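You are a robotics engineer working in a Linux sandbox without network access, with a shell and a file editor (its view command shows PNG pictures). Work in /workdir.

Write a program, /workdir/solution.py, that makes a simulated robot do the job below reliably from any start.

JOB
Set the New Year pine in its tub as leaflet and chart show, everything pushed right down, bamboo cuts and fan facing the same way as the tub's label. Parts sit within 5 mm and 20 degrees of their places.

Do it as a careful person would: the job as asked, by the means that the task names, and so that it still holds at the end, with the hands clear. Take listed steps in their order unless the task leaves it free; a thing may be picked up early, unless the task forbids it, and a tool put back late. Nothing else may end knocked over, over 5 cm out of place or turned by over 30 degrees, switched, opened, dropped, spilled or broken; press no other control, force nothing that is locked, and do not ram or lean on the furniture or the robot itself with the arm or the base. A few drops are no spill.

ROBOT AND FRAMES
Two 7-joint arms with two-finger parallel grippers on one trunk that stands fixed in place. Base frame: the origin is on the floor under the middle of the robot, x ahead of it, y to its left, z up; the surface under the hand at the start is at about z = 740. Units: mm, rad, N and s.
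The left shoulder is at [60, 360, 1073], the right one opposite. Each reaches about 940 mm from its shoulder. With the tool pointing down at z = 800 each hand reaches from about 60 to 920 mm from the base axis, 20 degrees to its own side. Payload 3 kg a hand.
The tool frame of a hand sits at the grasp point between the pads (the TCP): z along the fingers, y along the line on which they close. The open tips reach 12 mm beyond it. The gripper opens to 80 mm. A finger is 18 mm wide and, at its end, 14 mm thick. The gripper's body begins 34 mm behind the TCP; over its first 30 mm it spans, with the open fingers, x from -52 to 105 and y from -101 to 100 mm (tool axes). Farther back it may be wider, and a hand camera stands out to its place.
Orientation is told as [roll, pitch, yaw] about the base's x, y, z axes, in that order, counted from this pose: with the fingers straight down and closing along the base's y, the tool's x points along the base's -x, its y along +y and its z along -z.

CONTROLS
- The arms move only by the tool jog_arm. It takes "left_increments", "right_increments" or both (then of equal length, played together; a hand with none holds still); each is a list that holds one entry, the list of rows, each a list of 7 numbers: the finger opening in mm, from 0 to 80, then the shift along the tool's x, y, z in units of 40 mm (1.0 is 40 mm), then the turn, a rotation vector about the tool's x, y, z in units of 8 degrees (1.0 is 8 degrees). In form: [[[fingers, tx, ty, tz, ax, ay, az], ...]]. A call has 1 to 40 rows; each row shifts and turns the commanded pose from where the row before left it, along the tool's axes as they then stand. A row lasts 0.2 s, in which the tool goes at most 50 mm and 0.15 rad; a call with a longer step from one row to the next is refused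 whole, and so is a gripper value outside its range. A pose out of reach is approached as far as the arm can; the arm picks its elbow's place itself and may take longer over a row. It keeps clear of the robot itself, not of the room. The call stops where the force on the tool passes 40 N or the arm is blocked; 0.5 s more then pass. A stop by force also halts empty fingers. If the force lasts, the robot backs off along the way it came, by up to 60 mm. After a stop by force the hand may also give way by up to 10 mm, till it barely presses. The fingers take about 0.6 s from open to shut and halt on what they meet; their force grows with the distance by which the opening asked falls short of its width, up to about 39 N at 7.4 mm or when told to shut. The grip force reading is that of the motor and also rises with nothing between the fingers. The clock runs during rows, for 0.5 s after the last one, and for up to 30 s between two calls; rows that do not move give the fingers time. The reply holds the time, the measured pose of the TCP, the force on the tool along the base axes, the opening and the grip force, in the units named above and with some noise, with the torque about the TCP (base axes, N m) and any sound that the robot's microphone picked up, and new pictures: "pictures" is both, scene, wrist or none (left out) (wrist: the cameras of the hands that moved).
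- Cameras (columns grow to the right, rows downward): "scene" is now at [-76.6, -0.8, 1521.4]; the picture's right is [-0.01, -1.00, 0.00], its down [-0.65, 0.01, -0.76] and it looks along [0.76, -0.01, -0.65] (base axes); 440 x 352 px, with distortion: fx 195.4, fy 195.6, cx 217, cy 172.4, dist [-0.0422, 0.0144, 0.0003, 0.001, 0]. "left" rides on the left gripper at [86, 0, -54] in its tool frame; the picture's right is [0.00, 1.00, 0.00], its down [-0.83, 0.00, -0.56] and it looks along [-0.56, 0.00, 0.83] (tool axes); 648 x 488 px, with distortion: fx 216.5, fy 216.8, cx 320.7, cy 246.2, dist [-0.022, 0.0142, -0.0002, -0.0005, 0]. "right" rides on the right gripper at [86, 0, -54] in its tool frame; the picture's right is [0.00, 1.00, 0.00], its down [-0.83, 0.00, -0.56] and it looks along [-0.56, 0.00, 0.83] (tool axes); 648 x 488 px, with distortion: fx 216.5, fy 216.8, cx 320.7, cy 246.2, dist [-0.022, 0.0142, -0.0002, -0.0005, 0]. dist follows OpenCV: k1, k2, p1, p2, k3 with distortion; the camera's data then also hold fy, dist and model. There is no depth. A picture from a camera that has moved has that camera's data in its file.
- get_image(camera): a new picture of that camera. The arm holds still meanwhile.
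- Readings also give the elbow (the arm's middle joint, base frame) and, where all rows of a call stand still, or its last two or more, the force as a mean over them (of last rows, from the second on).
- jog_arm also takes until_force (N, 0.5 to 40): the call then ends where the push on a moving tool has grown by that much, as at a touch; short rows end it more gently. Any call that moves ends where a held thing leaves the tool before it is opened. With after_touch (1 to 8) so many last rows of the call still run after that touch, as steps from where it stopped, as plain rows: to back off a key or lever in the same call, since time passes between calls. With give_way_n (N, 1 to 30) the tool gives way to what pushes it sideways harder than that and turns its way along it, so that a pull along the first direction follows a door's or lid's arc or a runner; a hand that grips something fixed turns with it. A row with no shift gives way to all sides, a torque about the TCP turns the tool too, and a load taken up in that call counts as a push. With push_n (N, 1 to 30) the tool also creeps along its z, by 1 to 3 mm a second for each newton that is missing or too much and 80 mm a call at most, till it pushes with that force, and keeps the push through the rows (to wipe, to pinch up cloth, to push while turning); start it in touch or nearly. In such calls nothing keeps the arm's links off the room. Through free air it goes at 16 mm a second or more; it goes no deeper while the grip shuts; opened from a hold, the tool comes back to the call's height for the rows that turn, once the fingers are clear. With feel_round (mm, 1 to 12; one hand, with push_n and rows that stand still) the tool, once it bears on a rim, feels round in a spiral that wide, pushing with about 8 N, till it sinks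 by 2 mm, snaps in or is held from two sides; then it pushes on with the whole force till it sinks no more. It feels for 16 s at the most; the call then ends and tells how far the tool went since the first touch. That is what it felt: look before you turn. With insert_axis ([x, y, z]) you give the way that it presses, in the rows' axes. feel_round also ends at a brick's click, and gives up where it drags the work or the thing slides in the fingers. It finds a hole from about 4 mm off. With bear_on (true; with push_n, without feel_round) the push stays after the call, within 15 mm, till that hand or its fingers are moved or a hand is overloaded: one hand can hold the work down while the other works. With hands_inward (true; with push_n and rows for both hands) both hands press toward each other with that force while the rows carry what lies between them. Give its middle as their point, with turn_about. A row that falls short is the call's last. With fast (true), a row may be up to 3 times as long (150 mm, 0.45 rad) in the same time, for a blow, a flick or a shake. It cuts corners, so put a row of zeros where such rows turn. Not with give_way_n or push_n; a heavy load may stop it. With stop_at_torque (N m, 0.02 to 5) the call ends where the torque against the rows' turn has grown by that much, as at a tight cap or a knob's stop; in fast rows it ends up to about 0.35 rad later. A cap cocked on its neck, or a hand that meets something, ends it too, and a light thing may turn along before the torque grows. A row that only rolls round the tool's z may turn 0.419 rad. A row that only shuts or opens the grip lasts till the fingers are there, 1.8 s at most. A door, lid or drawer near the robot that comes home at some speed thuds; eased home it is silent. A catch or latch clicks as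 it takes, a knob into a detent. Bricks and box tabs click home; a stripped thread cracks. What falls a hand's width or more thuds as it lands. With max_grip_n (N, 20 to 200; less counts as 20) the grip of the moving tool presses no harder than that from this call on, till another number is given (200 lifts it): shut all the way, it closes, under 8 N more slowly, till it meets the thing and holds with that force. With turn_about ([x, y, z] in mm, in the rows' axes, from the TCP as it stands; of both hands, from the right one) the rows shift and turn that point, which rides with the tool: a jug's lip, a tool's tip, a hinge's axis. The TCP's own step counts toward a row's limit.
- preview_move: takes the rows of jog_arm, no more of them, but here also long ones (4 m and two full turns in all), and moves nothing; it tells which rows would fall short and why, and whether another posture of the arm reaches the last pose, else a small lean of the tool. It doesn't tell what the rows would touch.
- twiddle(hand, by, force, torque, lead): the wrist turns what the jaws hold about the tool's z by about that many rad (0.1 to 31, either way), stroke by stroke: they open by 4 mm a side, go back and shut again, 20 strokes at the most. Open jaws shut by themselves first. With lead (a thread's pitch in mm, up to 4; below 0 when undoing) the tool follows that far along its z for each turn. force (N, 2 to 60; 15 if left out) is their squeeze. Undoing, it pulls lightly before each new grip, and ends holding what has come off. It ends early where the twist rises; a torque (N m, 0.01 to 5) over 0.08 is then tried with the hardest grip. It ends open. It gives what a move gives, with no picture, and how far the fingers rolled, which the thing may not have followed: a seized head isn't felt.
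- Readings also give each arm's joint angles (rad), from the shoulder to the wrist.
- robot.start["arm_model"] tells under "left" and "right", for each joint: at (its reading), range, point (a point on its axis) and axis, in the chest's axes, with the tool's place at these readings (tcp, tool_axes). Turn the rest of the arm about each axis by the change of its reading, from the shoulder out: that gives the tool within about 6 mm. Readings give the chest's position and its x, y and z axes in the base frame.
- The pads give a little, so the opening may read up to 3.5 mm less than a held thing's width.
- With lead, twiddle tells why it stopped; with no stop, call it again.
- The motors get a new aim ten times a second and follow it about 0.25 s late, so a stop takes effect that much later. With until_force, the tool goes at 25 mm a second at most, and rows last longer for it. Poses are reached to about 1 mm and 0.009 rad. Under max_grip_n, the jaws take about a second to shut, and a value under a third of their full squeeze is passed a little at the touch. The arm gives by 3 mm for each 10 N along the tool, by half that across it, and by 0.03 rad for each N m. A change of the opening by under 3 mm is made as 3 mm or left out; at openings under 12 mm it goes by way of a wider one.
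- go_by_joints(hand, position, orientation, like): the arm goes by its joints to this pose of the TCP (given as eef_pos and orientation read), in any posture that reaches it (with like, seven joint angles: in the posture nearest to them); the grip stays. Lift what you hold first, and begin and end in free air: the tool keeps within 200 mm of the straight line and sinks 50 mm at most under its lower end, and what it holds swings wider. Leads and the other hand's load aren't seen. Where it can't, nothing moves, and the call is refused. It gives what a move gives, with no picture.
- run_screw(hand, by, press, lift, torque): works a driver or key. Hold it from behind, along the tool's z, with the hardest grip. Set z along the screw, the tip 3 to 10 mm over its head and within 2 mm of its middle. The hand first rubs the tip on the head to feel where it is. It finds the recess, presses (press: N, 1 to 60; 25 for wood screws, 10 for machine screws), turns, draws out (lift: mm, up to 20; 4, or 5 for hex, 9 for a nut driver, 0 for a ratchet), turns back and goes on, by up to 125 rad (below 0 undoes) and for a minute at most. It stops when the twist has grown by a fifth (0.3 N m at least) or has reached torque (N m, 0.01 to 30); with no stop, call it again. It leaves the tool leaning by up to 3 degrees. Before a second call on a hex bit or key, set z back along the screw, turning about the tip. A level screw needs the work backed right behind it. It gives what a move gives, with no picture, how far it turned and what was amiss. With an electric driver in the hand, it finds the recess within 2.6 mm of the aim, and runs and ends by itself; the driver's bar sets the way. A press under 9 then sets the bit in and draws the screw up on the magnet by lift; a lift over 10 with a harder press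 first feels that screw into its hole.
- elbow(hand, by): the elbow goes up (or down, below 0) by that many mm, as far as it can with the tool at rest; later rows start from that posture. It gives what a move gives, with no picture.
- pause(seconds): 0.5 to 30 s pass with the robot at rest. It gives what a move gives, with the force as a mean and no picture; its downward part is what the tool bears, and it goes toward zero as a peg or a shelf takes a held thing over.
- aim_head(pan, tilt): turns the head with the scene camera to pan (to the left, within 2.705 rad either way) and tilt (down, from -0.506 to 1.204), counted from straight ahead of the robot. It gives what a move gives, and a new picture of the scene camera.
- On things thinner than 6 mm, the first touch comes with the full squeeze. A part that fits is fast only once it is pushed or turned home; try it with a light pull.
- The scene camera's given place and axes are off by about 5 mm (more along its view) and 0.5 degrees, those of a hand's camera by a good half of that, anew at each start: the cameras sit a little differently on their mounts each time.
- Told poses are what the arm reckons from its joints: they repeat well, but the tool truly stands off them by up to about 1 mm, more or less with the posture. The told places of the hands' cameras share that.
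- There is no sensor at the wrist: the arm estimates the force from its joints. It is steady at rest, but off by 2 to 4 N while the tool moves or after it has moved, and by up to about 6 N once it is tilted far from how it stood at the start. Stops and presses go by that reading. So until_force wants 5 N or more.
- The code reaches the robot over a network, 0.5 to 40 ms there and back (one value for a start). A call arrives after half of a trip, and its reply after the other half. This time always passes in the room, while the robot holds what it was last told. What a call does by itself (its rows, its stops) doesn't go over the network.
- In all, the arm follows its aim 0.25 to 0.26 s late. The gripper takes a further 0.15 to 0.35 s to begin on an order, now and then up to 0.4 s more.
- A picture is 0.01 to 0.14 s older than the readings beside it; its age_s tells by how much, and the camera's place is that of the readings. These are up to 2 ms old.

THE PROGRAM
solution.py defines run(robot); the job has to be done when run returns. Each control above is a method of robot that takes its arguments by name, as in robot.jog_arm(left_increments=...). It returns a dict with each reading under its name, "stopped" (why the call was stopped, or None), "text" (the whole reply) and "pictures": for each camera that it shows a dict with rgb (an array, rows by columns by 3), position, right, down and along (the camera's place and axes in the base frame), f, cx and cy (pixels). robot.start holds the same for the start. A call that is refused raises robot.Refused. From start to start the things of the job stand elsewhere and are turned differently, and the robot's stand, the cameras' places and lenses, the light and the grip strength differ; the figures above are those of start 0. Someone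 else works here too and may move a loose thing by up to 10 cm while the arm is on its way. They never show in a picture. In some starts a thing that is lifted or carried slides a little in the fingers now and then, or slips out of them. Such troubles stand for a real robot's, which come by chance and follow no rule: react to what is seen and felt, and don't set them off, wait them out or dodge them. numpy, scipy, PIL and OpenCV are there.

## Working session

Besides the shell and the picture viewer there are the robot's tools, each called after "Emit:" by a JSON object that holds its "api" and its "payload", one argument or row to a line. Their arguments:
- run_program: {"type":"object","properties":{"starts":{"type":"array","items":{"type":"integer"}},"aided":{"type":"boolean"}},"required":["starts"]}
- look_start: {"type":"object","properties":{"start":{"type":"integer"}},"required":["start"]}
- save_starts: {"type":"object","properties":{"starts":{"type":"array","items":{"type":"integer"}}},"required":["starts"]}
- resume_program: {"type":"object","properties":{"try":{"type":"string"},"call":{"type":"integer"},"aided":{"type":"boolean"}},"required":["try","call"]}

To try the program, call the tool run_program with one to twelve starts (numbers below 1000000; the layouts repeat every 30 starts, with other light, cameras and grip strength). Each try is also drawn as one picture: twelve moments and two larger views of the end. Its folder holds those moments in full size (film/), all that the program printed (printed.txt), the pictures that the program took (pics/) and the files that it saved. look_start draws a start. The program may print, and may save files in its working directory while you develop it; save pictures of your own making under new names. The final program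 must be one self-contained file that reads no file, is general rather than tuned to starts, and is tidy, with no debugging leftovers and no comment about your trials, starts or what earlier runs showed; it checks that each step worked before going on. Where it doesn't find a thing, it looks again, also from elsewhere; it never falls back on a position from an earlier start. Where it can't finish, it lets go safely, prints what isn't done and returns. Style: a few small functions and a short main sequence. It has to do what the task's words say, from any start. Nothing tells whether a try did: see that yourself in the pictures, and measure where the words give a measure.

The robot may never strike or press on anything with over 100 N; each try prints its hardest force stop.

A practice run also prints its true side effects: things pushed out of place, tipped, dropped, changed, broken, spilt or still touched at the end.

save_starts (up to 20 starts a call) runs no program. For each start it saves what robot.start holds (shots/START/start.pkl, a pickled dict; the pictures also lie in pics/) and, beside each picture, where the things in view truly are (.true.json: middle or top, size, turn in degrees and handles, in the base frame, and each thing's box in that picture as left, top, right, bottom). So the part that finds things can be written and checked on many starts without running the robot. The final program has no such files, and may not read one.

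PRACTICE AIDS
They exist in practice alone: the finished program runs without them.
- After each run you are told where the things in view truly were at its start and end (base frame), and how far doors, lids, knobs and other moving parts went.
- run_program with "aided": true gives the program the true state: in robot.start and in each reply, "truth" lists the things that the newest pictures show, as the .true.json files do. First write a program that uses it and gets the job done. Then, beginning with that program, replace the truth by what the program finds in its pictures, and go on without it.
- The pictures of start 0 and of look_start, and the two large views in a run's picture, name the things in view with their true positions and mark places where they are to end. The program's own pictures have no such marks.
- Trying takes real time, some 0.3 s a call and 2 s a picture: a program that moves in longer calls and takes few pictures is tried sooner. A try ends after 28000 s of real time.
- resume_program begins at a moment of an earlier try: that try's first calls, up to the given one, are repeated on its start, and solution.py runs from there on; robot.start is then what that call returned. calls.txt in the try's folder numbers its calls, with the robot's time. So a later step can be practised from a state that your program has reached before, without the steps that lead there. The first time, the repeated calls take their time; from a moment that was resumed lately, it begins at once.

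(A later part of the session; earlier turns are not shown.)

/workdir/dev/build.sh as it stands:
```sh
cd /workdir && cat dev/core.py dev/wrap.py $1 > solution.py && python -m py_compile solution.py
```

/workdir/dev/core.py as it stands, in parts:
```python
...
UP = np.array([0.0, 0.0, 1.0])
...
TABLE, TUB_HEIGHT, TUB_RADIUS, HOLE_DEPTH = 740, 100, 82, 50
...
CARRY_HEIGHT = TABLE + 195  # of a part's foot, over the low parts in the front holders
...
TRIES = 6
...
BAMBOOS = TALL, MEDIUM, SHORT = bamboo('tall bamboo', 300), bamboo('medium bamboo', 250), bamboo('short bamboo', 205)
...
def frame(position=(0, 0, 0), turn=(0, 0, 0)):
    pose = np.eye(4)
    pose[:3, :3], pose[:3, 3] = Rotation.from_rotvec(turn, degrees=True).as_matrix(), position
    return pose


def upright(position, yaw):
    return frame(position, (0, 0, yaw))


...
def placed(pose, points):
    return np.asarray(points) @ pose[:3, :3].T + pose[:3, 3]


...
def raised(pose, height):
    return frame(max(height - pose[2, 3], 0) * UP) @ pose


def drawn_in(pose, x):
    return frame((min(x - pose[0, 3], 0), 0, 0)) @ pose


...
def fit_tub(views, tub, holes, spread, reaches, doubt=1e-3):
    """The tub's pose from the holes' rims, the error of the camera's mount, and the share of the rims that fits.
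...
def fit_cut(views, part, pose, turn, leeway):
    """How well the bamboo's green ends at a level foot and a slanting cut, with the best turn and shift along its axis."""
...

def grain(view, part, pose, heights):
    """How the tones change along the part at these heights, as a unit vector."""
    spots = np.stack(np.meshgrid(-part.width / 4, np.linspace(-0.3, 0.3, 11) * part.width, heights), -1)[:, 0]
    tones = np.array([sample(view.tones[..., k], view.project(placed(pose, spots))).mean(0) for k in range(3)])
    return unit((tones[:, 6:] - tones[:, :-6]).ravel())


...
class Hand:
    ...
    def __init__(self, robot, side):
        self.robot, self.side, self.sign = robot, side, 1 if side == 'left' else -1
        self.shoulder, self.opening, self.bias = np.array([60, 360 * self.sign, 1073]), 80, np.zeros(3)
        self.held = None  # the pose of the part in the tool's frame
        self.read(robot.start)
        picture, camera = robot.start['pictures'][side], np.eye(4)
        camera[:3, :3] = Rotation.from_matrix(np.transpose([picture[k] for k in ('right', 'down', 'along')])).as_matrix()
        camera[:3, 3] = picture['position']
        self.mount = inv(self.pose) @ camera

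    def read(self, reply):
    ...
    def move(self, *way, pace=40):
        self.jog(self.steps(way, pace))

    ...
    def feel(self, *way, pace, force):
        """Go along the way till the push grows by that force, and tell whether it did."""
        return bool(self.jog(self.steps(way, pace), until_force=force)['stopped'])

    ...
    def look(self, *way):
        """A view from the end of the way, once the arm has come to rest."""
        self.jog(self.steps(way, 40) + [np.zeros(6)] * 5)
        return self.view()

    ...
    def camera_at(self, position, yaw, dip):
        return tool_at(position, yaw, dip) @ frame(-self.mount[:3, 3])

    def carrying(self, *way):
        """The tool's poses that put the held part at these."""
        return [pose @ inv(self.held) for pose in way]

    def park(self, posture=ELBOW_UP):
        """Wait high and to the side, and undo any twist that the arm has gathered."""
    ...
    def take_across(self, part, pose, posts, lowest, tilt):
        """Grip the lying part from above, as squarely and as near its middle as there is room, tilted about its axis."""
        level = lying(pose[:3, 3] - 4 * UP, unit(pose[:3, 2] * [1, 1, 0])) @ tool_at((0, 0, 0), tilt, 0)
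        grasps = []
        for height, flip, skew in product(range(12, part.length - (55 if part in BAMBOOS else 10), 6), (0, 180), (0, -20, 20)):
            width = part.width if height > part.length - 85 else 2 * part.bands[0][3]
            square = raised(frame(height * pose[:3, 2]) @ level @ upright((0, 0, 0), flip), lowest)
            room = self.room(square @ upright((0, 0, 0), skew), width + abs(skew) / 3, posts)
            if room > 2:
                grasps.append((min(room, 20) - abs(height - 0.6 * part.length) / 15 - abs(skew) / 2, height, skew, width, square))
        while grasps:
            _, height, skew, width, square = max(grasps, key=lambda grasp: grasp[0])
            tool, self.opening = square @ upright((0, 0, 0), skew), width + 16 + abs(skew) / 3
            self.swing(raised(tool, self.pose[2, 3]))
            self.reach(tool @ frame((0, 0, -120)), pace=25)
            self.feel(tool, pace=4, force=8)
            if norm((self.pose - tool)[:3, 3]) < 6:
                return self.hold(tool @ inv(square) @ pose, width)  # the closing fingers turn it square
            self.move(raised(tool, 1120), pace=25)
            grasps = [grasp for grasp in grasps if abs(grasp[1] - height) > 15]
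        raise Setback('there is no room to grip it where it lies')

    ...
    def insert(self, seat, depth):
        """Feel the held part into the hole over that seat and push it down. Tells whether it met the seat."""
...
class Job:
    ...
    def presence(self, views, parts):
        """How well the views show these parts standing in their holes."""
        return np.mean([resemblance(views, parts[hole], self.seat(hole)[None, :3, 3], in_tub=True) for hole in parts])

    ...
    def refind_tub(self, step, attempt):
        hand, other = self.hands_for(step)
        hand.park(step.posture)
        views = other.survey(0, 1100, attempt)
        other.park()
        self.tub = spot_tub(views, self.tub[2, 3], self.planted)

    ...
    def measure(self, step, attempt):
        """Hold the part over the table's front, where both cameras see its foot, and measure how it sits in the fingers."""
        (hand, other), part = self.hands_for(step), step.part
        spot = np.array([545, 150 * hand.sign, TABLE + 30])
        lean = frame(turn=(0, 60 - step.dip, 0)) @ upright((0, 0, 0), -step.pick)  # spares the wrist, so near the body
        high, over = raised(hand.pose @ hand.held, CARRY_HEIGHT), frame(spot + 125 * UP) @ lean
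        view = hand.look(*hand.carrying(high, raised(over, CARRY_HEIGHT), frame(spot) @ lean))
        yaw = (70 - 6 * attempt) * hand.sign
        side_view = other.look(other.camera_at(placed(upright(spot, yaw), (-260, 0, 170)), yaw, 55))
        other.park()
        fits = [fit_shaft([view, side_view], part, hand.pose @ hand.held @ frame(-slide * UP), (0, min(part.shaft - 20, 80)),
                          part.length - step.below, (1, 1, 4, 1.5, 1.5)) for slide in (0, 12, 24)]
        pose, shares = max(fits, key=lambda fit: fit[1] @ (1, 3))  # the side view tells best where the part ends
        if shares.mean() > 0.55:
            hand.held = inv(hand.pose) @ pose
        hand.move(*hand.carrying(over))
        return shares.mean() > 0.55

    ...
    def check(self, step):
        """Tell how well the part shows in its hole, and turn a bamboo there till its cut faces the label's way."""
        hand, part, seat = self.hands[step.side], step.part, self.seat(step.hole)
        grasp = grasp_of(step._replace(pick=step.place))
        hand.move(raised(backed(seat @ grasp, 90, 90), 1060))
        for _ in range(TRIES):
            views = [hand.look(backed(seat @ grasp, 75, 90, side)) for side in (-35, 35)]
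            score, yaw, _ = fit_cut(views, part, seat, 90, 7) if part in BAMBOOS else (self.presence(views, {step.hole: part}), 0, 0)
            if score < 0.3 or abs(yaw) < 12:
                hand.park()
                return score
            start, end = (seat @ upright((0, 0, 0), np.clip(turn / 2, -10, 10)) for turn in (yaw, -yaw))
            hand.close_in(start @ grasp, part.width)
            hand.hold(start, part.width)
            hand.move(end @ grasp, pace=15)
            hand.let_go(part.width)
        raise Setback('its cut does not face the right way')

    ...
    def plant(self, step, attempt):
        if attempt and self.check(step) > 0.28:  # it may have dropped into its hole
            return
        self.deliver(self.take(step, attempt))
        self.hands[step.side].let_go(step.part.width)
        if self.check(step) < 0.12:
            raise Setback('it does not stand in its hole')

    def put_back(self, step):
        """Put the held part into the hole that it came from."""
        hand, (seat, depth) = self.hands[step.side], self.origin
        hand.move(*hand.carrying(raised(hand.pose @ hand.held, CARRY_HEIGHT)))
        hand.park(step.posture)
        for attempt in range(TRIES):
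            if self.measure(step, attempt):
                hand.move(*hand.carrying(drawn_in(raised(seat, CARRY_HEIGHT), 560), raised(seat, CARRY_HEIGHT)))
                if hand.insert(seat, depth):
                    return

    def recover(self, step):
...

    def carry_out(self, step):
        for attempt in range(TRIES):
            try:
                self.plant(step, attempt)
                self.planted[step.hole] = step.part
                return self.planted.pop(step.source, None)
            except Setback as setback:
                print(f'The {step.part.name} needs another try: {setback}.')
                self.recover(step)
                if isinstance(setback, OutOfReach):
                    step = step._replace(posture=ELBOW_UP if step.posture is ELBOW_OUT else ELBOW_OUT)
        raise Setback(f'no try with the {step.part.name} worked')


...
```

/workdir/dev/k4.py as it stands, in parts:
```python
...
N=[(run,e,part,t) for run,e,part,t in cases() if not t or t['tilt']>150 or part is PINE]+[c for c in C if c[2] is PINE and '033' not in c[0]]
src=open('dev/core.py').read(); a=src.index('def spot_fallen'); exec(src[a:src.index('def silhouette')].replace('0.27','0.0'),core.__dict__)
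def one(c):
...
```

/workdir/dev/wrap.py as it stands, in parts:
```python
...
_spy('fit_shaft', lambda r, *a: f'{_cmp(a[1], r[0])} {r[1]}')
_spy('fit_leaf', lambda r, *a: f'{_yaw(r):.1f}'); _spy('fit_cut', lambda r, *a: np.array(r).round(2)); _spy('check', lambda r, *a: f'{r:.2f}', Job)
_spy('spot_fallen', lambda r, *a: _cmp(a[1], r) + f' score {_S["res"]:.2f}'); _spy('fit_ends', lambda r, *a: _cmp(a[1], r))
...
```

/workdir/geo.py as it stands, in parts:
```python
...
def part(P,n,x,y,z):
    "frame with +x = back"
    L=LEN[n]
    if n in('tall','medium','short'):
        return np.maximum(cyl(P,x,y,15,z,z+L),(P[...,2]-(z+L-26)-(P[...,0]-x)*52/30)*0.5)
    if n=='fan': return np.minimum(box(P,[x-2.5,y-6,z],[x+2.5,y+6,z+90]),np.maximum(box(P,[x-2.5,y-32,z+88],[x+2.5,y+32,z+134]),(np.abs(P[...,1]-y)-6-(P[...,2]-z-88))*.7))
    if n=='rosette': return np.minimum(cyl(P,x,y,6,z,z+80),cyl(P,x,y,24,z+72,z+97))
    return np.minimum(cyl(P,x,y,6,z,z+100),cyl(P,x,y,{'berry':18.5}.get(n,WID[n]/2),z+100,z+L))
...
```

```bash
cd /workdir && cp dev/core.py dev/core_v6c.py && python - <<'E'
import re
s=open('dev/core.py').read()
def rep(a,b):
    global s
    assert s.count(a)==1,(s.count(a),a)
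    s=s.replace(a,b)
rep('''def grain(view, part, pose, heights):''','''def holds(part):
    """The heights at which the fingers find an even hold across the part, each with its width there."""
    if part in BAMBOOS:
        return [(height, part.width) for height in range(12, part.length - 55, 6)]
    crown = part.bands[1][1]
    return ([(height, 2 * part.radius) for height in range(12, crown - 30, 6)]
            + [(height, part.width) for height in range(crown + 15, part.length - 10, 6)])


def grain(view, part, pose, heights):''')
rep('''        for height, flip, skew in product(range(12, part.length - (55 if part in BAMBOOS else 10), 6), (0, 180), (0, -20, 20)):
            width = part.width if height > part.length - 85 else 2 * part.bands[0][3]
''','''        for (height, width), flip, skew in product(holds(part), (0, 180), (0, -20, 20)):
''')
rep('''        """Tell how well the part shows in its hole, and turn a bamboo there till its cut faces the label's way."""''',
    '''        """Tell whether the part stands in its hole, and turn a bamboo there till its cut faces the label's way."""''')
rep('''            score, yaw, _ = fit_cut(views, part, seat, 90, 7) if part in BAMBOOS else (self.presence(views, {step.hole: part}), 0, 0)
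            if score < 0.3 or abs(yaw) < 12:
                hand.park()
                return score
''','''            _, _, open_rim = fit_tub(views, self.tub, [step.hole], (2, 2, 0.01, 0.01), (4, 2.5, 2))
            score, yaw, _ = fit_cut(views, part, seat, 90, 7) if part in BAMBOOS else (self.presence(views, {step.hole: part}), 0, 0)
            stands = open_rim.mean() < 0.97 and score > (0.35 if part in BAMBOOS else 0.15)
            if not stands or abs(yaw) < 12:
                hand.park()
                return stands
''')
rep('''        if attempt and self.check(step) > 0.28:  # it may have dropped into its hole
            return
''','''        if attempt > 1:
            self.refind_tub(step, attempt)
        if attempt and self.check(step):  # it may have dropped into its hole
            return
''')
rep('''        if self.check(step) < 0.12:''','''        if not self.check(step):''')
rep('''        """Put the held part into the hole that it came from."""
        hand, (seat, depth) = self.hands[step.side], self.origin
        hand.move(*hand.carrying(raised(hand.pose @ hand.held, CARRY_HEIGHT)))
        hand.park(step.posture)
        for attempt in range(TRIES):
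            if self.measure(step, attempt):
                hand.move(*hand.carrying(drawn_in(raised(seat, CARRY_HEIGHT), 560), raised(seat, CARRY_HEIGHT)))
                if hand.insert(seat, depth):
                    return
''','''        """Put the held part into the hole that it came from or, failing that, down on the table's front."""
        hand = self.hands[step.side]
        hand.move(*hand.carrying(raised(hand.pose @ hand.held, CARRY_HEIGHT)))
        hand.park(step.posture)
        for attempt in range(TRIES):
            if self.measure(step, attempt) and self.origin:
                seat, depth = self.origin
                hand.move(*hand.carrying(drawn_in(raised(seat, CARRY_HEIGHT), 560), raised(seat, CARRY_HEIGHT)))
                if hand.insert(seat, depth):
                    return
        self.measure(step, 0)
        hand.feel(*hand.carrying(upright(hand.station - 40 * UP, -step.pick)), pace=4, force=8)
''')
rep('''        spot = np.array([545, 150 * hand.sign, TABLE + 30])
        lean =''','''        spot, lean = hand.station,''')
rep('''        self.held = None  # the pose of the part in the tool's frame
''','''        self.station = np.array([545, 150 * self.sign, TABLE + 30])  # where it holds a part's foot for both cameras
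        self.held = None  # the pose of the part in the tool's frame
''')
rep('''    def carry_out(self, step):
''','''    def carry_out(self, step):
        self.origin = None
''')
open('dev/core.py','w').write(s)
E
grep -n "spot, lean" dev/core.py; sed -i "s/_spy('check', lambda r, \*a: f'{r:.2f}', Job)/_spy('check', lambda r, *a: f'{r:.0f}', Job)/" dev/wrap.py; cat dev/sum.py; cat dev/mock.py | head -80
```

```text
753:        spot, lean = hand.station, frame(turn=(0, 60 - step.dip, 0)) @ upright((0, 0, 0), -step.pick)  # spares the wrist, so near the body
import sys,re,numpy as np
for run in sys.argv[1:]:
    T=open(run+'/dev.txt').read().split('\n'); E=[];R=[];S=[];tc=[];F=[]
    for l in T:
        if l.startswith('====='): tc.append(0)
        m=re.match(r'\s+END \[(.*?)\] tilt (\d+) yaw (\S+) \[(\S+),',l)
        if m: E.append(f"{np.linalg.norm([float(x) for x in m[1].split()]):.1f}"+(f"/y{float(m[3]):.0f}" if len(E) in (0,1,2,6) and abs(float(m[3]))>4 else '')+('' if 788<float(m[4])<791 else '/z'+m[4]))
        if ' resemblance ' in l or ' presence ' in l: R.append(float(l.split()[2]))
        if ' touch ' in l and tc: tc[-1]+=1
        m=re.search(r'fit_shaft.*\[([\d. ]+)\] *$',l)
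        if m: F.append(min(float(x) for x in m[1].split()))
        if re.search('STOP|REFUSED|REFIND|SOUND|!!!',l) and 'set up' not in l: S.append(l.strip()[:100])
        m=re.search(r'SHORT \w+ \[(.*?)\]',l)
        if m and np.linalg.norm([float(x) for x in m[1].split()])>6: S.append(l.strip()[:130])
    print(run[5:],*E,'| res',min(R),'fit',min(F),'touch',''.join(map(str,tc)))
    for s in S: print('     ',s)
"""kinematic mock: runs core.Job steps with perfect vision"""
import sys; sys.path.insert(0,'/workdir'); sys.path.insert(0,'/workdir/dev')
import core, kin
from core import *
from kin import LO,HI,allik,PTS
np.set_printoptions(suppress=True,precision=2,linewidth=220)
def fk(side,q):
    s=-1 if side=='left' else 1; R=np.eye(3); t=np.array([60,-360*s,1073.]); P=np.empty((7,3)); X=np.empty((7,3)); C,S=np.cos(q),np.sin(q)
    for k in range(7):
        P[k]=R@PTS[k]+t; c,n=C[k],S[k]
        if k%2: X[k]=R[:,1]; R=R@np.array([[c,0,n],[0,1,0],[-n,0,c]])
        else: X[k]=s*R[:,2]; n*=s; R=R@np.array([[c,-n,0],[n,c,0],[0,0,1]])
        t=P[k]-R@PTS[k]
    return R@[-88,0,907]+t,R,P,X
def ikstep(side,q,T):
    t,R,P,X=fk(side,q); D=T[:3,:3]@R.T; e=np.r_[(T[:3,3]-t)/1000,(D[2,1]-D[1,2])/2,(D[0,2]-D[2,0])/2,(D[1,0]-D[0,1])/2]
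    d=(t-P)/1000; J=np.vstack([X[:,1]*d[:,2]-X[:,2]*d[:,1],X[:,2]*d[:,0]-X[:,0]*d[:,2],X[:,0]*d[:,1]-X[:,1]*d[:,0],X.T])
    dq=J.T@np.linalg.solve(J@J.T+1e-6*np.eye(6),e); return q+dq*min(1,0.3/max(abs(dq).max(),1e-9))
FEET={0:(770,360),1:(770,280),2:(770,200),3:(770,-200),4:(770,-360),6:(630,220),7:(630,-320),8:(630,-220),9:(770,-280)}
class Mock:
    class Refused(Exception): pass
    def __init__(s):
        s.T={k:tool_at((470,330*g,1170),-15*g,55) for k,g in (('left',1),('right',-1))}; s.q={}; s.trace=[]; s.job=None; s.gap=dict(left=80,right=80)
        for k in s.T: s.q[k]=s.nearest(k,core.ELBOW_UP)
        s.start=s.reply()
    def nearest(s,k,like,cache={}):
        key=(k,tuple(like),tuple(s.T[k].round(2).ravel()))
        if key not in cache:
            Q=allik(k,s.T[k][:3,3],s.T[k][:3,:3],n=300,margin=0.02); cache[key]=Q[norm(Q-like,axis=1).argmin()]
        return cache[key]
    def reply(s,stopped=None):
        r=dict(stopped=stopped,pictures={})
        for k,T in s.T.items():
            r.update({k+'_orientation':Rotation.from_matrix((T@FINGERS_DOWN)[:3,:3]).as_euler('xyz'),k+'_eef_pos':T[:3,3].copy(),k+'_finger_gap':s.gap[k],k+'_grasp_force':20,k+'_joint angles':s.q[k]})
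            C=T@frame((86.3,0,-54.1),(0,-33.8,0))@frame(turn=(0,0,90)); r['pictures'][k]=dict(right=C[:3,0],down=C[:3,1],along=C[:3,2],position=C[:3,3],rgb=np.zeros((2,2,3)),f=1,cx=0,cy=0)
        return r
    def jog_arm(s,until_force=None,pictures=None,**kw):
        (k,rows),=kw.items(); k=k.split('_')[0]; hand=s.job.hands[k]; fr=sys._getframe(1); names=[]
        while fr.f_code.co_name not in('run_step','<module>'): names.append(fr.f_code.co_name); fr=fr.f_back
        name='.'.join(n for n in names[::-1] if n not in('plant','deliver','jog','move','<listcomp>'))
        for r in rows[0]:
            s.gap[k]=r[0] or s.width; sh,tu=np.array(r[1:4])*40,np.array(r[4:])*8; T0=s.T[k]; n=int(max(norm(sh)/14,norm(tu)/2.6))+1
            if norm(sh)+norm(tu)<1e-6: continue
            for j in range(1,n+1):
                T=T0@frame(sh*j/n,tu*j/n); s.q[k]=ikstep(k,s.q[k],T); s.trace.append((name,k,T,s.q[k],s.gap[k],hand.held))
            s.T[k]=T
            if until_force and hand.held is not None and ((T@hand.held)[2,3]<s.bottom if 'insert' in name else T[2,3]<755): return s.reply('touch')
        return s.reply()
    def get_image(s,camera): return s.reply()
    def go_by_joints(s,hand,position,orientation,like):
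        if s.job.hands[hand].held is not None: raise s.Refused()
        s.T[hand]=frame(position,Rotation.from_euler('xyz',orientation).as_rotvec(degrees=True))@FINGERS_DOWN; s.q[hand]=s.nearest(hand,like); return s.reply()
def run_step(k,tub,step=None,feet=FEET):
    step=step or core.STEPS[k]; m=Mock(); job=m.job=Job(m); job.tub=upright((*tub[:2],840),tub[2]); m.width=step.part.width; m.bottom=790
    for st in core.STEPS[:k]: job.planted[st.hole]=st.part; job.planted.pop(st.source,None)
    core.spot_part=lambda *a: (1,np.array([*feet[k],748.])); core.fit_shaft=lambda v,p,pose,*a:(pose,np.ones(2)); core.fit_leaf=lambda v,pose:pose; core.fit_cut=lambda *a:(1,0,0); core.grain=lambda v,p,pose,h:np.array([1,h[0]/1e3]); core.Job.presence=lambda *a:1
    core.fit_tub=lambda v,t,*a:(t,np.eye(4),np.ones(1)); core.resemblance=lambda v,p,*a,**k:np.ones(1)*(p is step.part)
    job.plant(step,0); return m.trace
def margin(trace):
    "worst margin, leaving out the way back to park"
    best=(9,)
    for name,k,T,q,*_ in trace:
        if name.endswith('park') and 'aim' not in name: continue
        m=np.minimum(q-LO,HI-q)
        if m.min()<best[0]: best=(round(m.min(),2),f'q{m.argmin()+1}',name,k[0])
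    return best
TUBS=[(x,y,w) for x in (692,770) for y in (-48,45) for w in (-35,0,35)]
if __name__=='__main__':
    exec(sys.argv[2] if len(sys.argv)>2 else '')
    for k in eval(sys.argv[1]):
        R=sorted((margin(run_step(k,t)),t) for t in TUBS)
        print(k,[r[0][0] for r in R[::2]] and np.array([r[0][0] for r in R]),R[0],R[3],flush=True)
```

```bash
cd /workdir && python - <<'E'
s=open('dev/core.py').read()
a='''        spot, lean = hand.station, frame(turn=(0, 60 - step.dip, 0)) @ upright((0, 0, 0), -step.pick)  # spares the wrist, so near the body
        high, over = raised(hand.pose @ hand.held, CARRY_HEIGHT), frame(spot + 125 * UP) @ lean
        view = hand.look(*hand.carrying(high, raised(over, CARRY_HEIGHT), frame(spot) @ lean))
        yaw = (70 - 6 * attempt) * hand.sign
        side_view = other.look(other.camera_at(placed(upright(spot, yaw), (-260, 0, 170)), yaw, 55))
'''
b='''        shown = frame(hand.station, (0, 60 - step.dip, 0)) @ upright((0, 0, 0), -step.pick)  # the lean spares the wrist
        high, over = raised(hand.pose @ hand.held, CARRY_HEIGHT), frame(125 * UP) @ shown
        view = hand.look(*hand.carrying(high, raised(over, CARRY_HEIGHT), shown))
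        yaw = (70 - 6 * attempt) * hand.sign
        side_view = other.look(other.camera_at(placed(upright(hand.station, yaw), (-260, 0, 170)), yaw, 55))
'''
assert a in s
open('dev/core.py','w').write(s.replace(a,b))
E
sh dev/build.sh
```

```text
(no output)
```

Emit:
{"api": "run_program", "payload": {
  "starts": [240,241,242,243,244,245,246,247,248,249,250,251],
  "aided": true
}}

```text
start 240: the program ran to its end; ended at 717 s after 467 calls; force stops 0; side effects: none; picture: runs/039_start240/film.png
truly, at the start (base frame, mm): straw tub middle [756.0, -9.0, 790.0], turned -69.0 degrees; tall bamboo middle [770.0, 360.0, 898.0], turned -90.0 degrees; medium bamboo middle [770.0, 200.0, 873.0], turned -90.0 degrees; short bamboo middle [770.0, 280.0, 850.0], turned -90.0 degrees; pine sprig middle [772.0, -198.0, 851.0], turned -90.0 degrees; pine sprig middle [770.0, -358.0, 851.0], turned -90.0 degrees; gold fan middle [629.0, 220.0, 815.0], turned -90.0 degrees; plum blossom sprig middle [770.0, -280.0, 839.0], turned -90.0 degrees; red berry sprig middle [630.0, -220.0, 829.0], turned -90.0 degrees; purple rosette middle [630.0, -320.0, 796.0], turned -90.0 degrees
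truly, at the end (base frame, mm): straw tub middle [756.0, -9.0, 790.0], turned -69.0 degrees; tall bamboo middle [799.0, 8.0, 940.0], turned -69.0 degrees; medium bamboo middle [761.0, 13.0, 915.0], turned -68.0 degrees; short bamboo middle [774.0, -21.0, 892.0], turned -70.0 degrees; pine sprig middle [796.0, -58.0, 892.0], turned -59.0 degrees; pine sprig middle [753.0, 52.0, 892.0], turned -75.0 degrees; gold fan middle [741.0, -14.0, 857.0], turned -69.0 degrees; plum blossom sprig middle [711.0, 29.0, 881.0], turned -62.0 degrees; red berry sprig middle [751.0, -66.0, 872.0], turned -60.0 degrees; purple rosette middle [704.0, -30.0, 838.0], turned -79.0 degrees
The New Year pine is set up.

start 241: the program ran to its end; ended at 692 s after 468 calls; force stops 0; side effects: none; picture: runs/039_start241/film.png
truly, at the start (base frame, mm): straw tub middle [700.0, 25.0, 790.0], turned -89.0 degrees; tall bamboo middle [770.0, 360.0, 898.0], turned -90.0 degrees; medium bamboo middle [770.0, 200.0, 873.0], turned -90.0 degrees; short bamboo middle [770.0, 280.0, 850.0], turned -90.0 degrees; pine sprig middle [772.0, -198.0, 851.0], turned -90.0 degrees; pine sprig middle [770.0, -358.0, 851.0], turned -90.0 degrees; gold fan middle [629.0, 220.0, 815.0], turned -90.0 degrees; plum blossom sprig middle [770.0, -280.0, 839.0], turned -90.0 degrees; red berry sprig middle [630.0, -220.0, 829.0], turned -90.0 degrees; purple rosette middle [630.0, -320.0, 796.0], turned -90.0 degrees
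truly, at the end (base frame, mm): straw tub middle [700.0, 25.0, 790.0], turned -89.0 degrees; tall bamboo middle [746.0, 26.0, 940.0], turned -90.0 degrees; medium bamboo middle [712.0, 44.0, 915.0], turned -89.0 degrees; short bamboo middle [712.0, 7.0, 892.0], turned -90.0 degrees; pine sprig middle [720.0, -36.0, 893.0], turned -79.0 degrees; pine sprig middle [721.0, 85.0, 892.0], turned -87.0 degrees; gold fan middle [684.0, 25.0, 857.0], turned -89.0 degrees; plum blossom sprig middle [672.0, 76.0, 881.0], turned -82.0 degrees; red berry sprig middle [673.0, -28.0, 871.0], turned -81.0 degrees; purple rosette middle [643.0, 24.0, 838.0], turned -99.0 degrees
The New Year pine is set up.

start 242: the program ran to its end; ended at 713 s after 467 calls; force stops 0; side effects: none; picture: runs/039_start242/film.png
truly, at the start (base frame, mm): straw tub middle [755.0, -22.0, 790.0], turned -121.0 degrees; tall bamboo middle [770.0, 360.0, 898.0], turned -90.0 degrees; medium bamboo middle [770.0, 200.0, 873.0], turned -90.0 degrees; short bamboo middle [770.0, 280.0, 850.0], turned -90.0 degrees; pine sprig middle [772.0, -198.0, 851.0], turned -90.0 degrees; pine sprig middle [770.0, -358.0, 851.0], turned -90.0 degrees; gold fan middle [629.0, 220.0, 815.0], turned -90.0 degrees; plum blossom sprig middle [770.0, -280.0, 839.0], turned -90.0 degrees; red berry sprig middle [630.0, -220.0, 829.0], turned -90.0 degrees; purple rosette middle [630.0, -320.0, 796.0], turned -90.0 degrees
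truly, at the end (base frame, mm): straw tub middle [755.0, -22.0, 790.0], turned -121.0 degrees; tall bamboo middle [795.0, -45.0, 940.0], turned -121.0 degrees; medium bamboo middle [775.0, -12.0, 915.0], turned -120.0 degrees; short bamboo middle [757.0, -44.0, 892.0], turned -122.0 degrees; pine sprig middle [741.0, -85.0, 893.0], turned -110.0 degrees; pine sprig middle [803.0, 17.0, 892.0], turned -126.0 degrees; gold fan middle [743.0, -14.0, 857.0], turned -121.0 degrees; plum blossom sprig middle [757.0, 36.0, 882.0], turned -114.0 degrees; red berry sprig middle [705.0, -53.0, 871.0], turned -113.0 degrees; purple rosette middle [708.0, 6.0, 838.0], turned -130.0 degrees
The New Year pine is set up.

start 243: the program ran to its end; ended at 707 s after 467 calls; force stops 0; side effects: none; picture: runs/039_start243/film.png
truly, at the start (base frame, mm): straw tub middle [739.0, -30.0, 790.0], turned -79.0 degrees; tall bamboo middle [770.0, 360.0, 898.0], turned -90.0 degrees; medium bamboo middle [770.0, 200.0, 873.0], turned -90.0 degrees; short bamboo middle [770.0, 280.0, 850.0], turned -90.0 degrees; pine sprig middle [772.0, -198.0, 851.0], turned -90.0 degrees; pine sprig middle [770.0, -358.0, 851.0], turned -90.0 degrees; gold fan middle [629.0, 220.0, 815.0], turned -90.0 degrees; plum blossom sprig middle [770.0, -280.0, 839.0], turned -90.0 degrees; red berry sprig middle [630.0, -220.0, 829.0], turned -90.0 degrees; purple rosette middle [630.0, -320.0, 796.0], turned -90.0 degrees
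truly, at the end (base frame, mm): straw tub middle [739.0, -30.0, 790.0], turned -79.0 degrees; tall bamboo middle [784.0, -21.0, 940.0], turned -79.0 degrees; medium bamboo middle [747.0, -9.0, 915.0], turned -78.0 degrees; short bamboo middle [754.0, -46.0, 892.0], turned -82.0 degrees; pine sprig middle [769.0, -85.0, 892.0], turned -70.0 degrees; pine sprig middle [748.0, 32.0, 892.0], turned -86.0 degrees; gold fan middle [723.0, -33.0, 857.0], turned -80.0 degrees; plum blossom sprig middle [701.0, 15.0, 881.0], turned -72.0 degrees; red berry sprig middle [722.0, -85.0, 872.0], turned -71.0 degrees; purple rosette middle [683.0, -42.0, 838.0], turned -88.0 degrees
The New Year pine is set up.

start 244: the program ran to its end; ended at 712 s after 474 calls; force stops 0; side effects: none; picture: runs/039_start244/film.png
truly, at the start (base frame, mm): straw tub middle [757.0, 31.0, 790.0], turned -80.0 degrees; tall bamboo middle [770.0, 360.0, 898.0], turned -90.0 degrees; medium bamboo middle [770.0, 200.0, 873.0], turned -90.0 degrees; short bamboo middle [770.0, 280.0, 850.0], turned -90.0 degrees; pine sprig middle [772.0, -199.0, 851.0], turned -90.0 degrees; pine sprig middle [770.0, -358.0, 851.0], turned -90.0 degrees; gold fan middle [629.0, 220.0, 815.0], turned -90.0 degrees; plum blossom sprig middle [770.0, -280.0, 839.0], turned -90.0 degrees; red berry sprig middle [630.0, -220.0, 829.0], turned -90.0 degrees; purple rosette middle [630.0, -320.0, 796.0], turned -90.0 degrees
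truly, at the end (base frame, mm): straw tub middle [757.0, 31.0, 790.0], turned -80.0 degrees; tall bamboo middle [802.0, 40.0, 940.0], turned -81.0 degrees; medium bamboo middle [765.0, 52.0, 915.0], turned -75.0 degrees; short bamboo middle [772.0, 16.0, 892.0], turned -77.0 degrees; pine sprig middle [785.0, -26.0, 893.0], turned -69.0 degrees; pine sprig middle [766.0, 93.0, 892.0], turned -87.0 degrees; gold fan middle [742.0, 28.0, 857.0], turned -80.0 degrees; plum blossom sprig middle [718.0, 78.0, 882.0], turned -73.0 degrees; red berry sprig middle [739.0, -26.0, 871.0], turned -72.0 degrees; purple rosette middle [702.0, 21.0, 838.0], turned -89.0 degrees
The New Year pine is set up.

start 245: the program ran to its end; ended at 694 s after 467 calls; force stops 0; side effects: none; picture: runs/039_start245/film.png
truly, at the start (base frame, mm): straw tub middle [701.0, 27.0, 790.0], turned -56.0 degrees; tall bamboo middle [770.0, 360.0, 898.0], turned -90.0 degrees; medium bamboo middle [770.0, 200.0, 873.0], turned -90.0 degrees; short bamboo middle [770.0, 280.0, 850.0], turned -90.0 degrees; pine sprig middle [772.0, -199.0, 851.0], turned -90.0 degrees; pine sprig middle [770.0, -358.0, 851.0], turned -90.0 degrees; gold fan middle [629.0, 220.0, 815.0], turned -90.0 degrees; plum blossom sprig middle [770.0, -280.0, 839.0], turned -90.0 degrees; red berry sprig middle [630.0, -220.0, 829.0], turned -90.0 degrees; purple rosette middle [630.0, -320.0, 796.0], turned -90.0 degrees
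truly, at the end (base frame, mm): straw tub middle [701.0, 27.0, 790.0], turned -56.0 degrees; tall bamboo middle [738.0, 53.0, 940.0], turned -55.0 degrees; medium bamboo middle [700.0, 49.0, 915.0], turned -56.0 degrees; short bamboo middle [720.0, 18.0, 892.0], turned -56.0 degrees; pine sprig middle [749.0, -12.0, 892.0], turned -46.0 degrees; pine sprig middle [685.0, 87.0, 892.0], turned -63.0 degrees; gold fan middle [687.0, 18.0, 857.0], turned -56.0 degrees; plum blossom sprig middle [648.0, 53.0, 881.0], turned -50.0 degrees; red berry sprig middle [706.0, -30.0, 872.0], turned -48.0 degrees; purple rosette middle [654.0, -4.0, 838.0], turned -66.0 degrees
The New Year pine is set up.

start 246: the program ran to its end; ended at 706 s after 467 calls; force stops 0; side effects: none; picture: runs/039_start246/film.png
truly, at the start (base frame, mm): straw tub middle [724.0, -18.0, 790.0], turned -59.0 degrees; tall bamboo middle [770.0, 360.0, 898.0], turned -90.0 degrees; medium bamboo middle [770.0, 200.0, 873.0], turned -90.0 degrees; short bamboo middle [770.0, 280.0, 850.0], turned -90.0 degrees; pine sprig middle [772.0, -199.0, 851.0], turned -90.0 degrees; pine sprig middle [770.0, -358.0, 851.0], turned -90.0 degrees; gold fan middle [629.0, 220.0, 815.0], turned -90.0 degrees; plum blossom sprig middle [770.0, -280.0, 839.0], turned -90.0 degrees; red berry sprig middle [630.0, -220.0, 829.0], turned -90.0 degrees; purple rosette middle [630.0, -320.0, 796.0], turned -90.0 degrees
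truly, at the end (base frame, mm): straw tub middle [724.0, -18.0, 790.0], turned -59.0 degrees; tall bamboo middle [763.0, 6.0, 940.0], turned -60.0 degrees; medium bamboo middle [724.0, 5.0, 915.0], turned -55.0 degrees; short bamboo middle [743.0, -27.0, 892.0], turned -61.0 degrees; pine sprig middle [771.0, -58.0, 892.0], turned -49.0 degrees; pine sprig middle [712.0, 42.0, 893.0], turned -66.0 degrees; gold fan middle [709.0, -26.0, 857.0], turned -59.0 degrees; plum blossom sprig middle [672.0, 15.0, 882.0], turned -53.0 degrees; red berry sprig middle [726.0, -76.0, 871.0], turned -51.0 degrees; purple rosette middle [675.0, -46.0, 838.0], turned -69.0 degrees
The New Year pine is set up.

start 247: the program ran to its end; ended at 692 s after 470 calls; force stops 0; side effects: none; picture: runs/039_start247/film.png
truly, at the start (base frame, mm): straw tub middle [695.0, -21.0, 790.0], turned -98.0 degrees; tall bamboo middle [770.0, 360.0, 898.0], turned -90.0 degrees; medium bamboo middle [770.0, 200.0, 873.0], turned -90.0 degrees; short bamboo middle [770.0, 280.0, 850.0], turned -90.0 degrees; pine sprig middle [772.0, -199.0, 851.0], turned -90.0 degrees; pine sprig middle [770.0, -358.0, 851.0], turned -90.0 degrees; gold fan middle [629.0, 220.0, 815.0], turned -90.0 degrees; plum blossom sprig middle [770.0, -280.0, 839.0], turned -90.0 degrees; red berry sprig middle [630.0, -220.0, 829.0], turned -90.0 degrees; purple rosette middle [630.0, -320.0, 796.0], turned -90.0 degrees
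truly, at the end (base frame, mm): straw tub middle [695.0, -21.0, 790.0], turned -98.0 degrees; tall bamboo middle [740.0, -27.0, 940.0], turned -99.0 degrees; medium bamboo middle [709.0, -4.0, 915.0], turned -98.0 degrees; short bamboo middle [703.0, -41.0, 892.0], turned -99.0 degrees; pine sprig middle [706.0, -83.0, 892.0], turned -88.0 degrees; pine sprig middle [723.0, 35.0, 892.0], turned -104.0 degrees; gold fan middle [680.0, -18.0, 857.0], turned -98.0 degrees; plum blossom sprig middle [676.0, 32.0, 882.0], turned -91.0 degrees; red berry sprig middle [659.0, -70.0, 871.0], turned -90.0 degrees; purple rosette middle [639.0, -14.0, 838.0], turned -108.0 degrees
The New Year pine is set up.

start 248: the program ran to its end; ended at 708 s after 467 calls; force stops 0; side effects: none; picture: runs/039_start248/film.png
truly, at the start (base frame, mm): straw tub middle [736.0, -19.0, 790.0], turned -123.0 degrees; tall bamboo middle [770.0, 360.0, 898.0], turned -90.0 degrees; medium bamboo middle [770.0, 200.0, 873.0], turned -90.0 degrees; short bamboo middle [770.0, 280.0, 850.0], turned -90.0 degrees; pine sprig middle [772.0, -199.0, 851.0], turned -90.0 degrees; pine sprig middle [770.0, -358.0, 851.0], turned -90.0 degrees; gold fan middle [629.0, 220.0, 815.0], turned -90.0 degrees; plum blossom sprig middle [770.0, -280.0, 839.0], turned -90.0 degrees; red berry sprig middle [630.0, -220.0, 829.0], turned -90.0 degrees; purple rosette middle [630.0, -320.0, 796.0], turned -90.0 degrees
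truly, at the end (base frame, mm): straw tub middle [736.0, -19.0, 790.0], turned -123.0 degrees; tall bamboo middle [775.0, -43.0, 940.0], turned -122.0 degrees; medium bamboo middle [756.0, -9.0, 915.0], turned -126.0 degrees; short bamboo middle [736.0, -40.0, 892.0], turned -125.0 degrees; pine sprig middle [721.0, -79.0, 892.0], turned -113.0 degrees; pine sprig middle [784.0, 23.0, 893.0], turned -129.0 degrees; gold fan middle [723.0, -11.0, 857.0], turned -123.0 degrees; plum blossom sprig middle [739.0, 41.0, 881.0], turned -116.0 degrees; red berry sprig middle [684.0, -48.0, 871.0], turned -115.0 degrees; purple rosette middle [688.0, 12.0, 838.0], turned -132.0 degrees
The New Year pine is set up.

start 249: the program ran to its end; ended at 716 s after 467 calls; force stops 0; side effects: none; picture: runs/039_start249/film.png
truly, at the start (base frame, mm): straw tub middle [768.0, -19.0, 790.0], turned -60.0 degrees; tall bamboo middle [770.0, 360.0, 898.0], turned -90.0 degrees; medium bamboo middle [770.0, 200.0, 873.0], turned -90.0 degrees; short bamboo middle [770.0, 280.0, 850.0], turned -90.0 degrees; pine sprig middle [772.0, -198.0, 851.0], turned -90.0 degrees; pine sprig middle [770.0, -358.0, 851.0], turned -90.0 degrees; gold fan middle [629.0, 220.0, 815.0], turned -90.0 degrees; plum blossom sprig middle [770.0, -280.0, 839.0], turned -90.0 degrees; red berry sprig middle [630.0, -220.0, 829.0], turned -90.0 degrees; purple rosette middle [630.0, -320.0, 796.0], turned -90.0 degrees
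truly, at the end (base frame, mm): straw tub middle [768.0, -19.0, 790.0], turned -60.0 degrees; tall bamboo middle [807.0, 4.0, 940.0], turned -59.0 degrees; medium bamboo middle [769.0, 4.0, 915.0], turned -62.0 degrees; short bamboo middle [787.0, -29.0, 892.0], turned -61.0 degrees; pine sprig middle [813.0, -61.0, 892.0], turned -51.0 degrees; pine sprig middle [755.0, 43.0, 892.0], turned -67.0 degrees; gold fan middle [754.0, -27.0, 857.0], turned -61.0 degrees; plum blossom sprig middle [716.0, 14.0, 882.0], turned -53.0 degrees; red berry sprig middle [767.0, -77.0, 872.0], turned -53.0 degrees; purple rosette middle [718.0, -47.0, 838.0], turned -70.0 degrees
The New Year pine is set up.

start 250: the program ran to its end; ended at 733 s after 470 calls; force stops 0; side effects: none; picture: runs/039_start250/film.png
truly, at the start (base frame, mm): straw tub middle [770.0, -3.0, 790.0], turned -120.0 degrees; tall bamboo middle [770.0, 360.0, 898.0], turned -90.0 degrees; medium bamboo middle [770.0, 200.0, 873.0], turned -90.0 degrees; short bamboo middle [770.0, 280.0, 850.0], turned -90.0 degrees; pine sprig middle [772.0, -199.0, 851.0], turned -90.0 degrees; pine sprig middle [770.0, -358.0, 851.0], turned -90.0 degrees; gold fan middle [629.0, 220.0, 815.0], turned -90.0 degrees; plum blossom sprig middle [770.0, -280.0, 839.0], turned -90.0 degrees; red berry sprig middle [630.0, -220.0, 829.0], turned -90.0 degrees; purple rosette middle [630.0, -320.0, 796.0], turned -90.0 degrees
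truly, at the end (base frame, mm): straw tub middle [770.0, -3.0, 790.0], turned -120.0 degrees; tall bamboo middle [810.0, -26.0, 940.0], turned -119.0 degrees; medium bamboo middle [789.0, 7.0, 915.0], turned -120.0 degrees; short bamboo middle [772.0, -25.0, 892.0], turned -120.0 degrees; pine sprig middle [758.0, -64.0, 892.0], turned -110.0 degrees; pine sprig middle [817.0, 37.0, 892.0], turned -126.0 degrees; gold fan middle [758.0, 5.0, 857.0], turned -120.0 degrees; plum blossom sprig middle [774.0, 57.0, 882.0], turned -113.0 degrees; red berry sprig middle [720.0, -36.0, 871.0], turned -112.0 degrees; purple rosette middle [721.0, 25.0, 838.0], turned -130.0 degrees
The New Year pine is set up.

start 251: the program ran to its end; ended at 700 s after 467 calls; force stops 0; side effects: none; picture: runs/039_start251/film.png
truly, at the start (base frame, mm): straw tub middle [735.0, -50.0, 790.0], turned -75.0 degrees; tall bamboo middle [770.0, 360.0, 898.0], turned -90.0 degrees; medium bamboo middle [770.0, 200.0, 873.0], turned -90.0 degrees; short bamboo middle [770.0, 280.0, 850.0], turned -90.0 degrees; pine sprig middle [772.0, -198.0, 851.0], turned -90.0 degrees; pine sprig middle [770.0, -358.0, 851.0], turned -90.0 degrees; gold fan middle [629.0, 220.0, 815.0], turned -90.0 degrees; plum blossom sprig middle [770.0, -280.0, 839.0], turned -90.0 degrees; red berry sprig middle [630.0, -220.0, 829.0], turned -90.0 degrees; purple rosette middle [630.0, -320.0, 796.0], turned -90.0 degrees
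truly, at the end (base frame, mm): straw tub middle [735.0, -50.0, 790.0], turned -75.0 degrees; tall bamboo middle [778.0, -37.0, 940.0], turned -74.0 degrees; medium bamboo middle [742.0, -28.0, 915.0], turned -74.0 degrees; short bamboo middle [750.0, -65.0, 892.0], turned -77.0 degrees; pine sprig middle [770.0, -101.0, 892.0], turned -64.0 degrees; pine sprig middle [739.0, 13.0, 892.0], turned -81.0 degrees; gold fan middle [720.0, -53.0, 857.0], turned -75.0 degrees; plum blossom sprig middle [695.0, -5.0, 882.0], turned -68.0 degrees; red berry sprig middle [722.0, -108.0, 871.0], turned -66.0 degrees; purple rosette middle [681.0, -66.0, 838.0], turned -84.0 degrees
The New Year pine is set up.
```

```bash
cd /workdir && cp dev/core.py dev/core_v6d.py; python dev/sum.py runs/039_*
```

```text
039_start240 0.5 1.1 0.6 0.5 3.0 1.4 0.7 1.1 3.0 0.7 | res 0.4 fit 0.34 touch 1111111111
039_start241 0.2 0.7 0.4 2.6 1.1 2.2 0.3 0.5 0.7 1.1 | res 0.39 fit 0.34 touch 1111112111
039_start242 0.9 1.3 0.4 2.3 1.0 1.4 1.7 1.4 1.3 1.4 | res 0.39 fit 0.29 touch 1111111111
039_start243 0.3 0.6 0.6 1.4 1.3 0.8 0.3 1.7 1.5 1.0 | res 0.34 fit 0.33 touch 1111111111
039_start244 1.1 1.2 0.9 3.1 0.6 0.8 0.8 0.6 0.7 2.5 | res 0.32 fit 0.33 touch 3211111111
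039_start245 1.2 1.4 0.6 2.1 1.0 0.7 0.7 0.8 2.0 1.7 | res 0.26 fit 0.34 touch 1111111111
039_start246 0.5 1.2 1.2 0.8 3.1 1.6 1.3 1.4 1.4 3.1 | res 0.34 fit 0.34 touch 1111111111
039_start247 0.7 1.4 0.6 1.1 0.8 0.6 1.1 1.1 1.8 2.9 | res 0.37 fit 0.39 touch 2111111111
039_start248 1.1 1.2 1.0 0.7 3.1 3.6 0.8 1.2 0.8 2.2 | res 0.37 fit 0.34 touch 1111111111
039_start249 0.8 0.8 1.0 1.0 0.7 1.3 0.1 1.6 3.0 2.7 | res 0.26 fit 0.32 touch 1111111111
039_start250 0.2 1.0 0.6 1.3 2.1 1.2 1.9 0.7 2.0 2.5 | res 0.36 fit 0.37 touch 1111112111
039_start251 1.8 1.5 1.0 1.0 3.2 1.0 1.2 1.6 0.9 2.1 | res 0.38 fit 0.36 touch 1111111111
```

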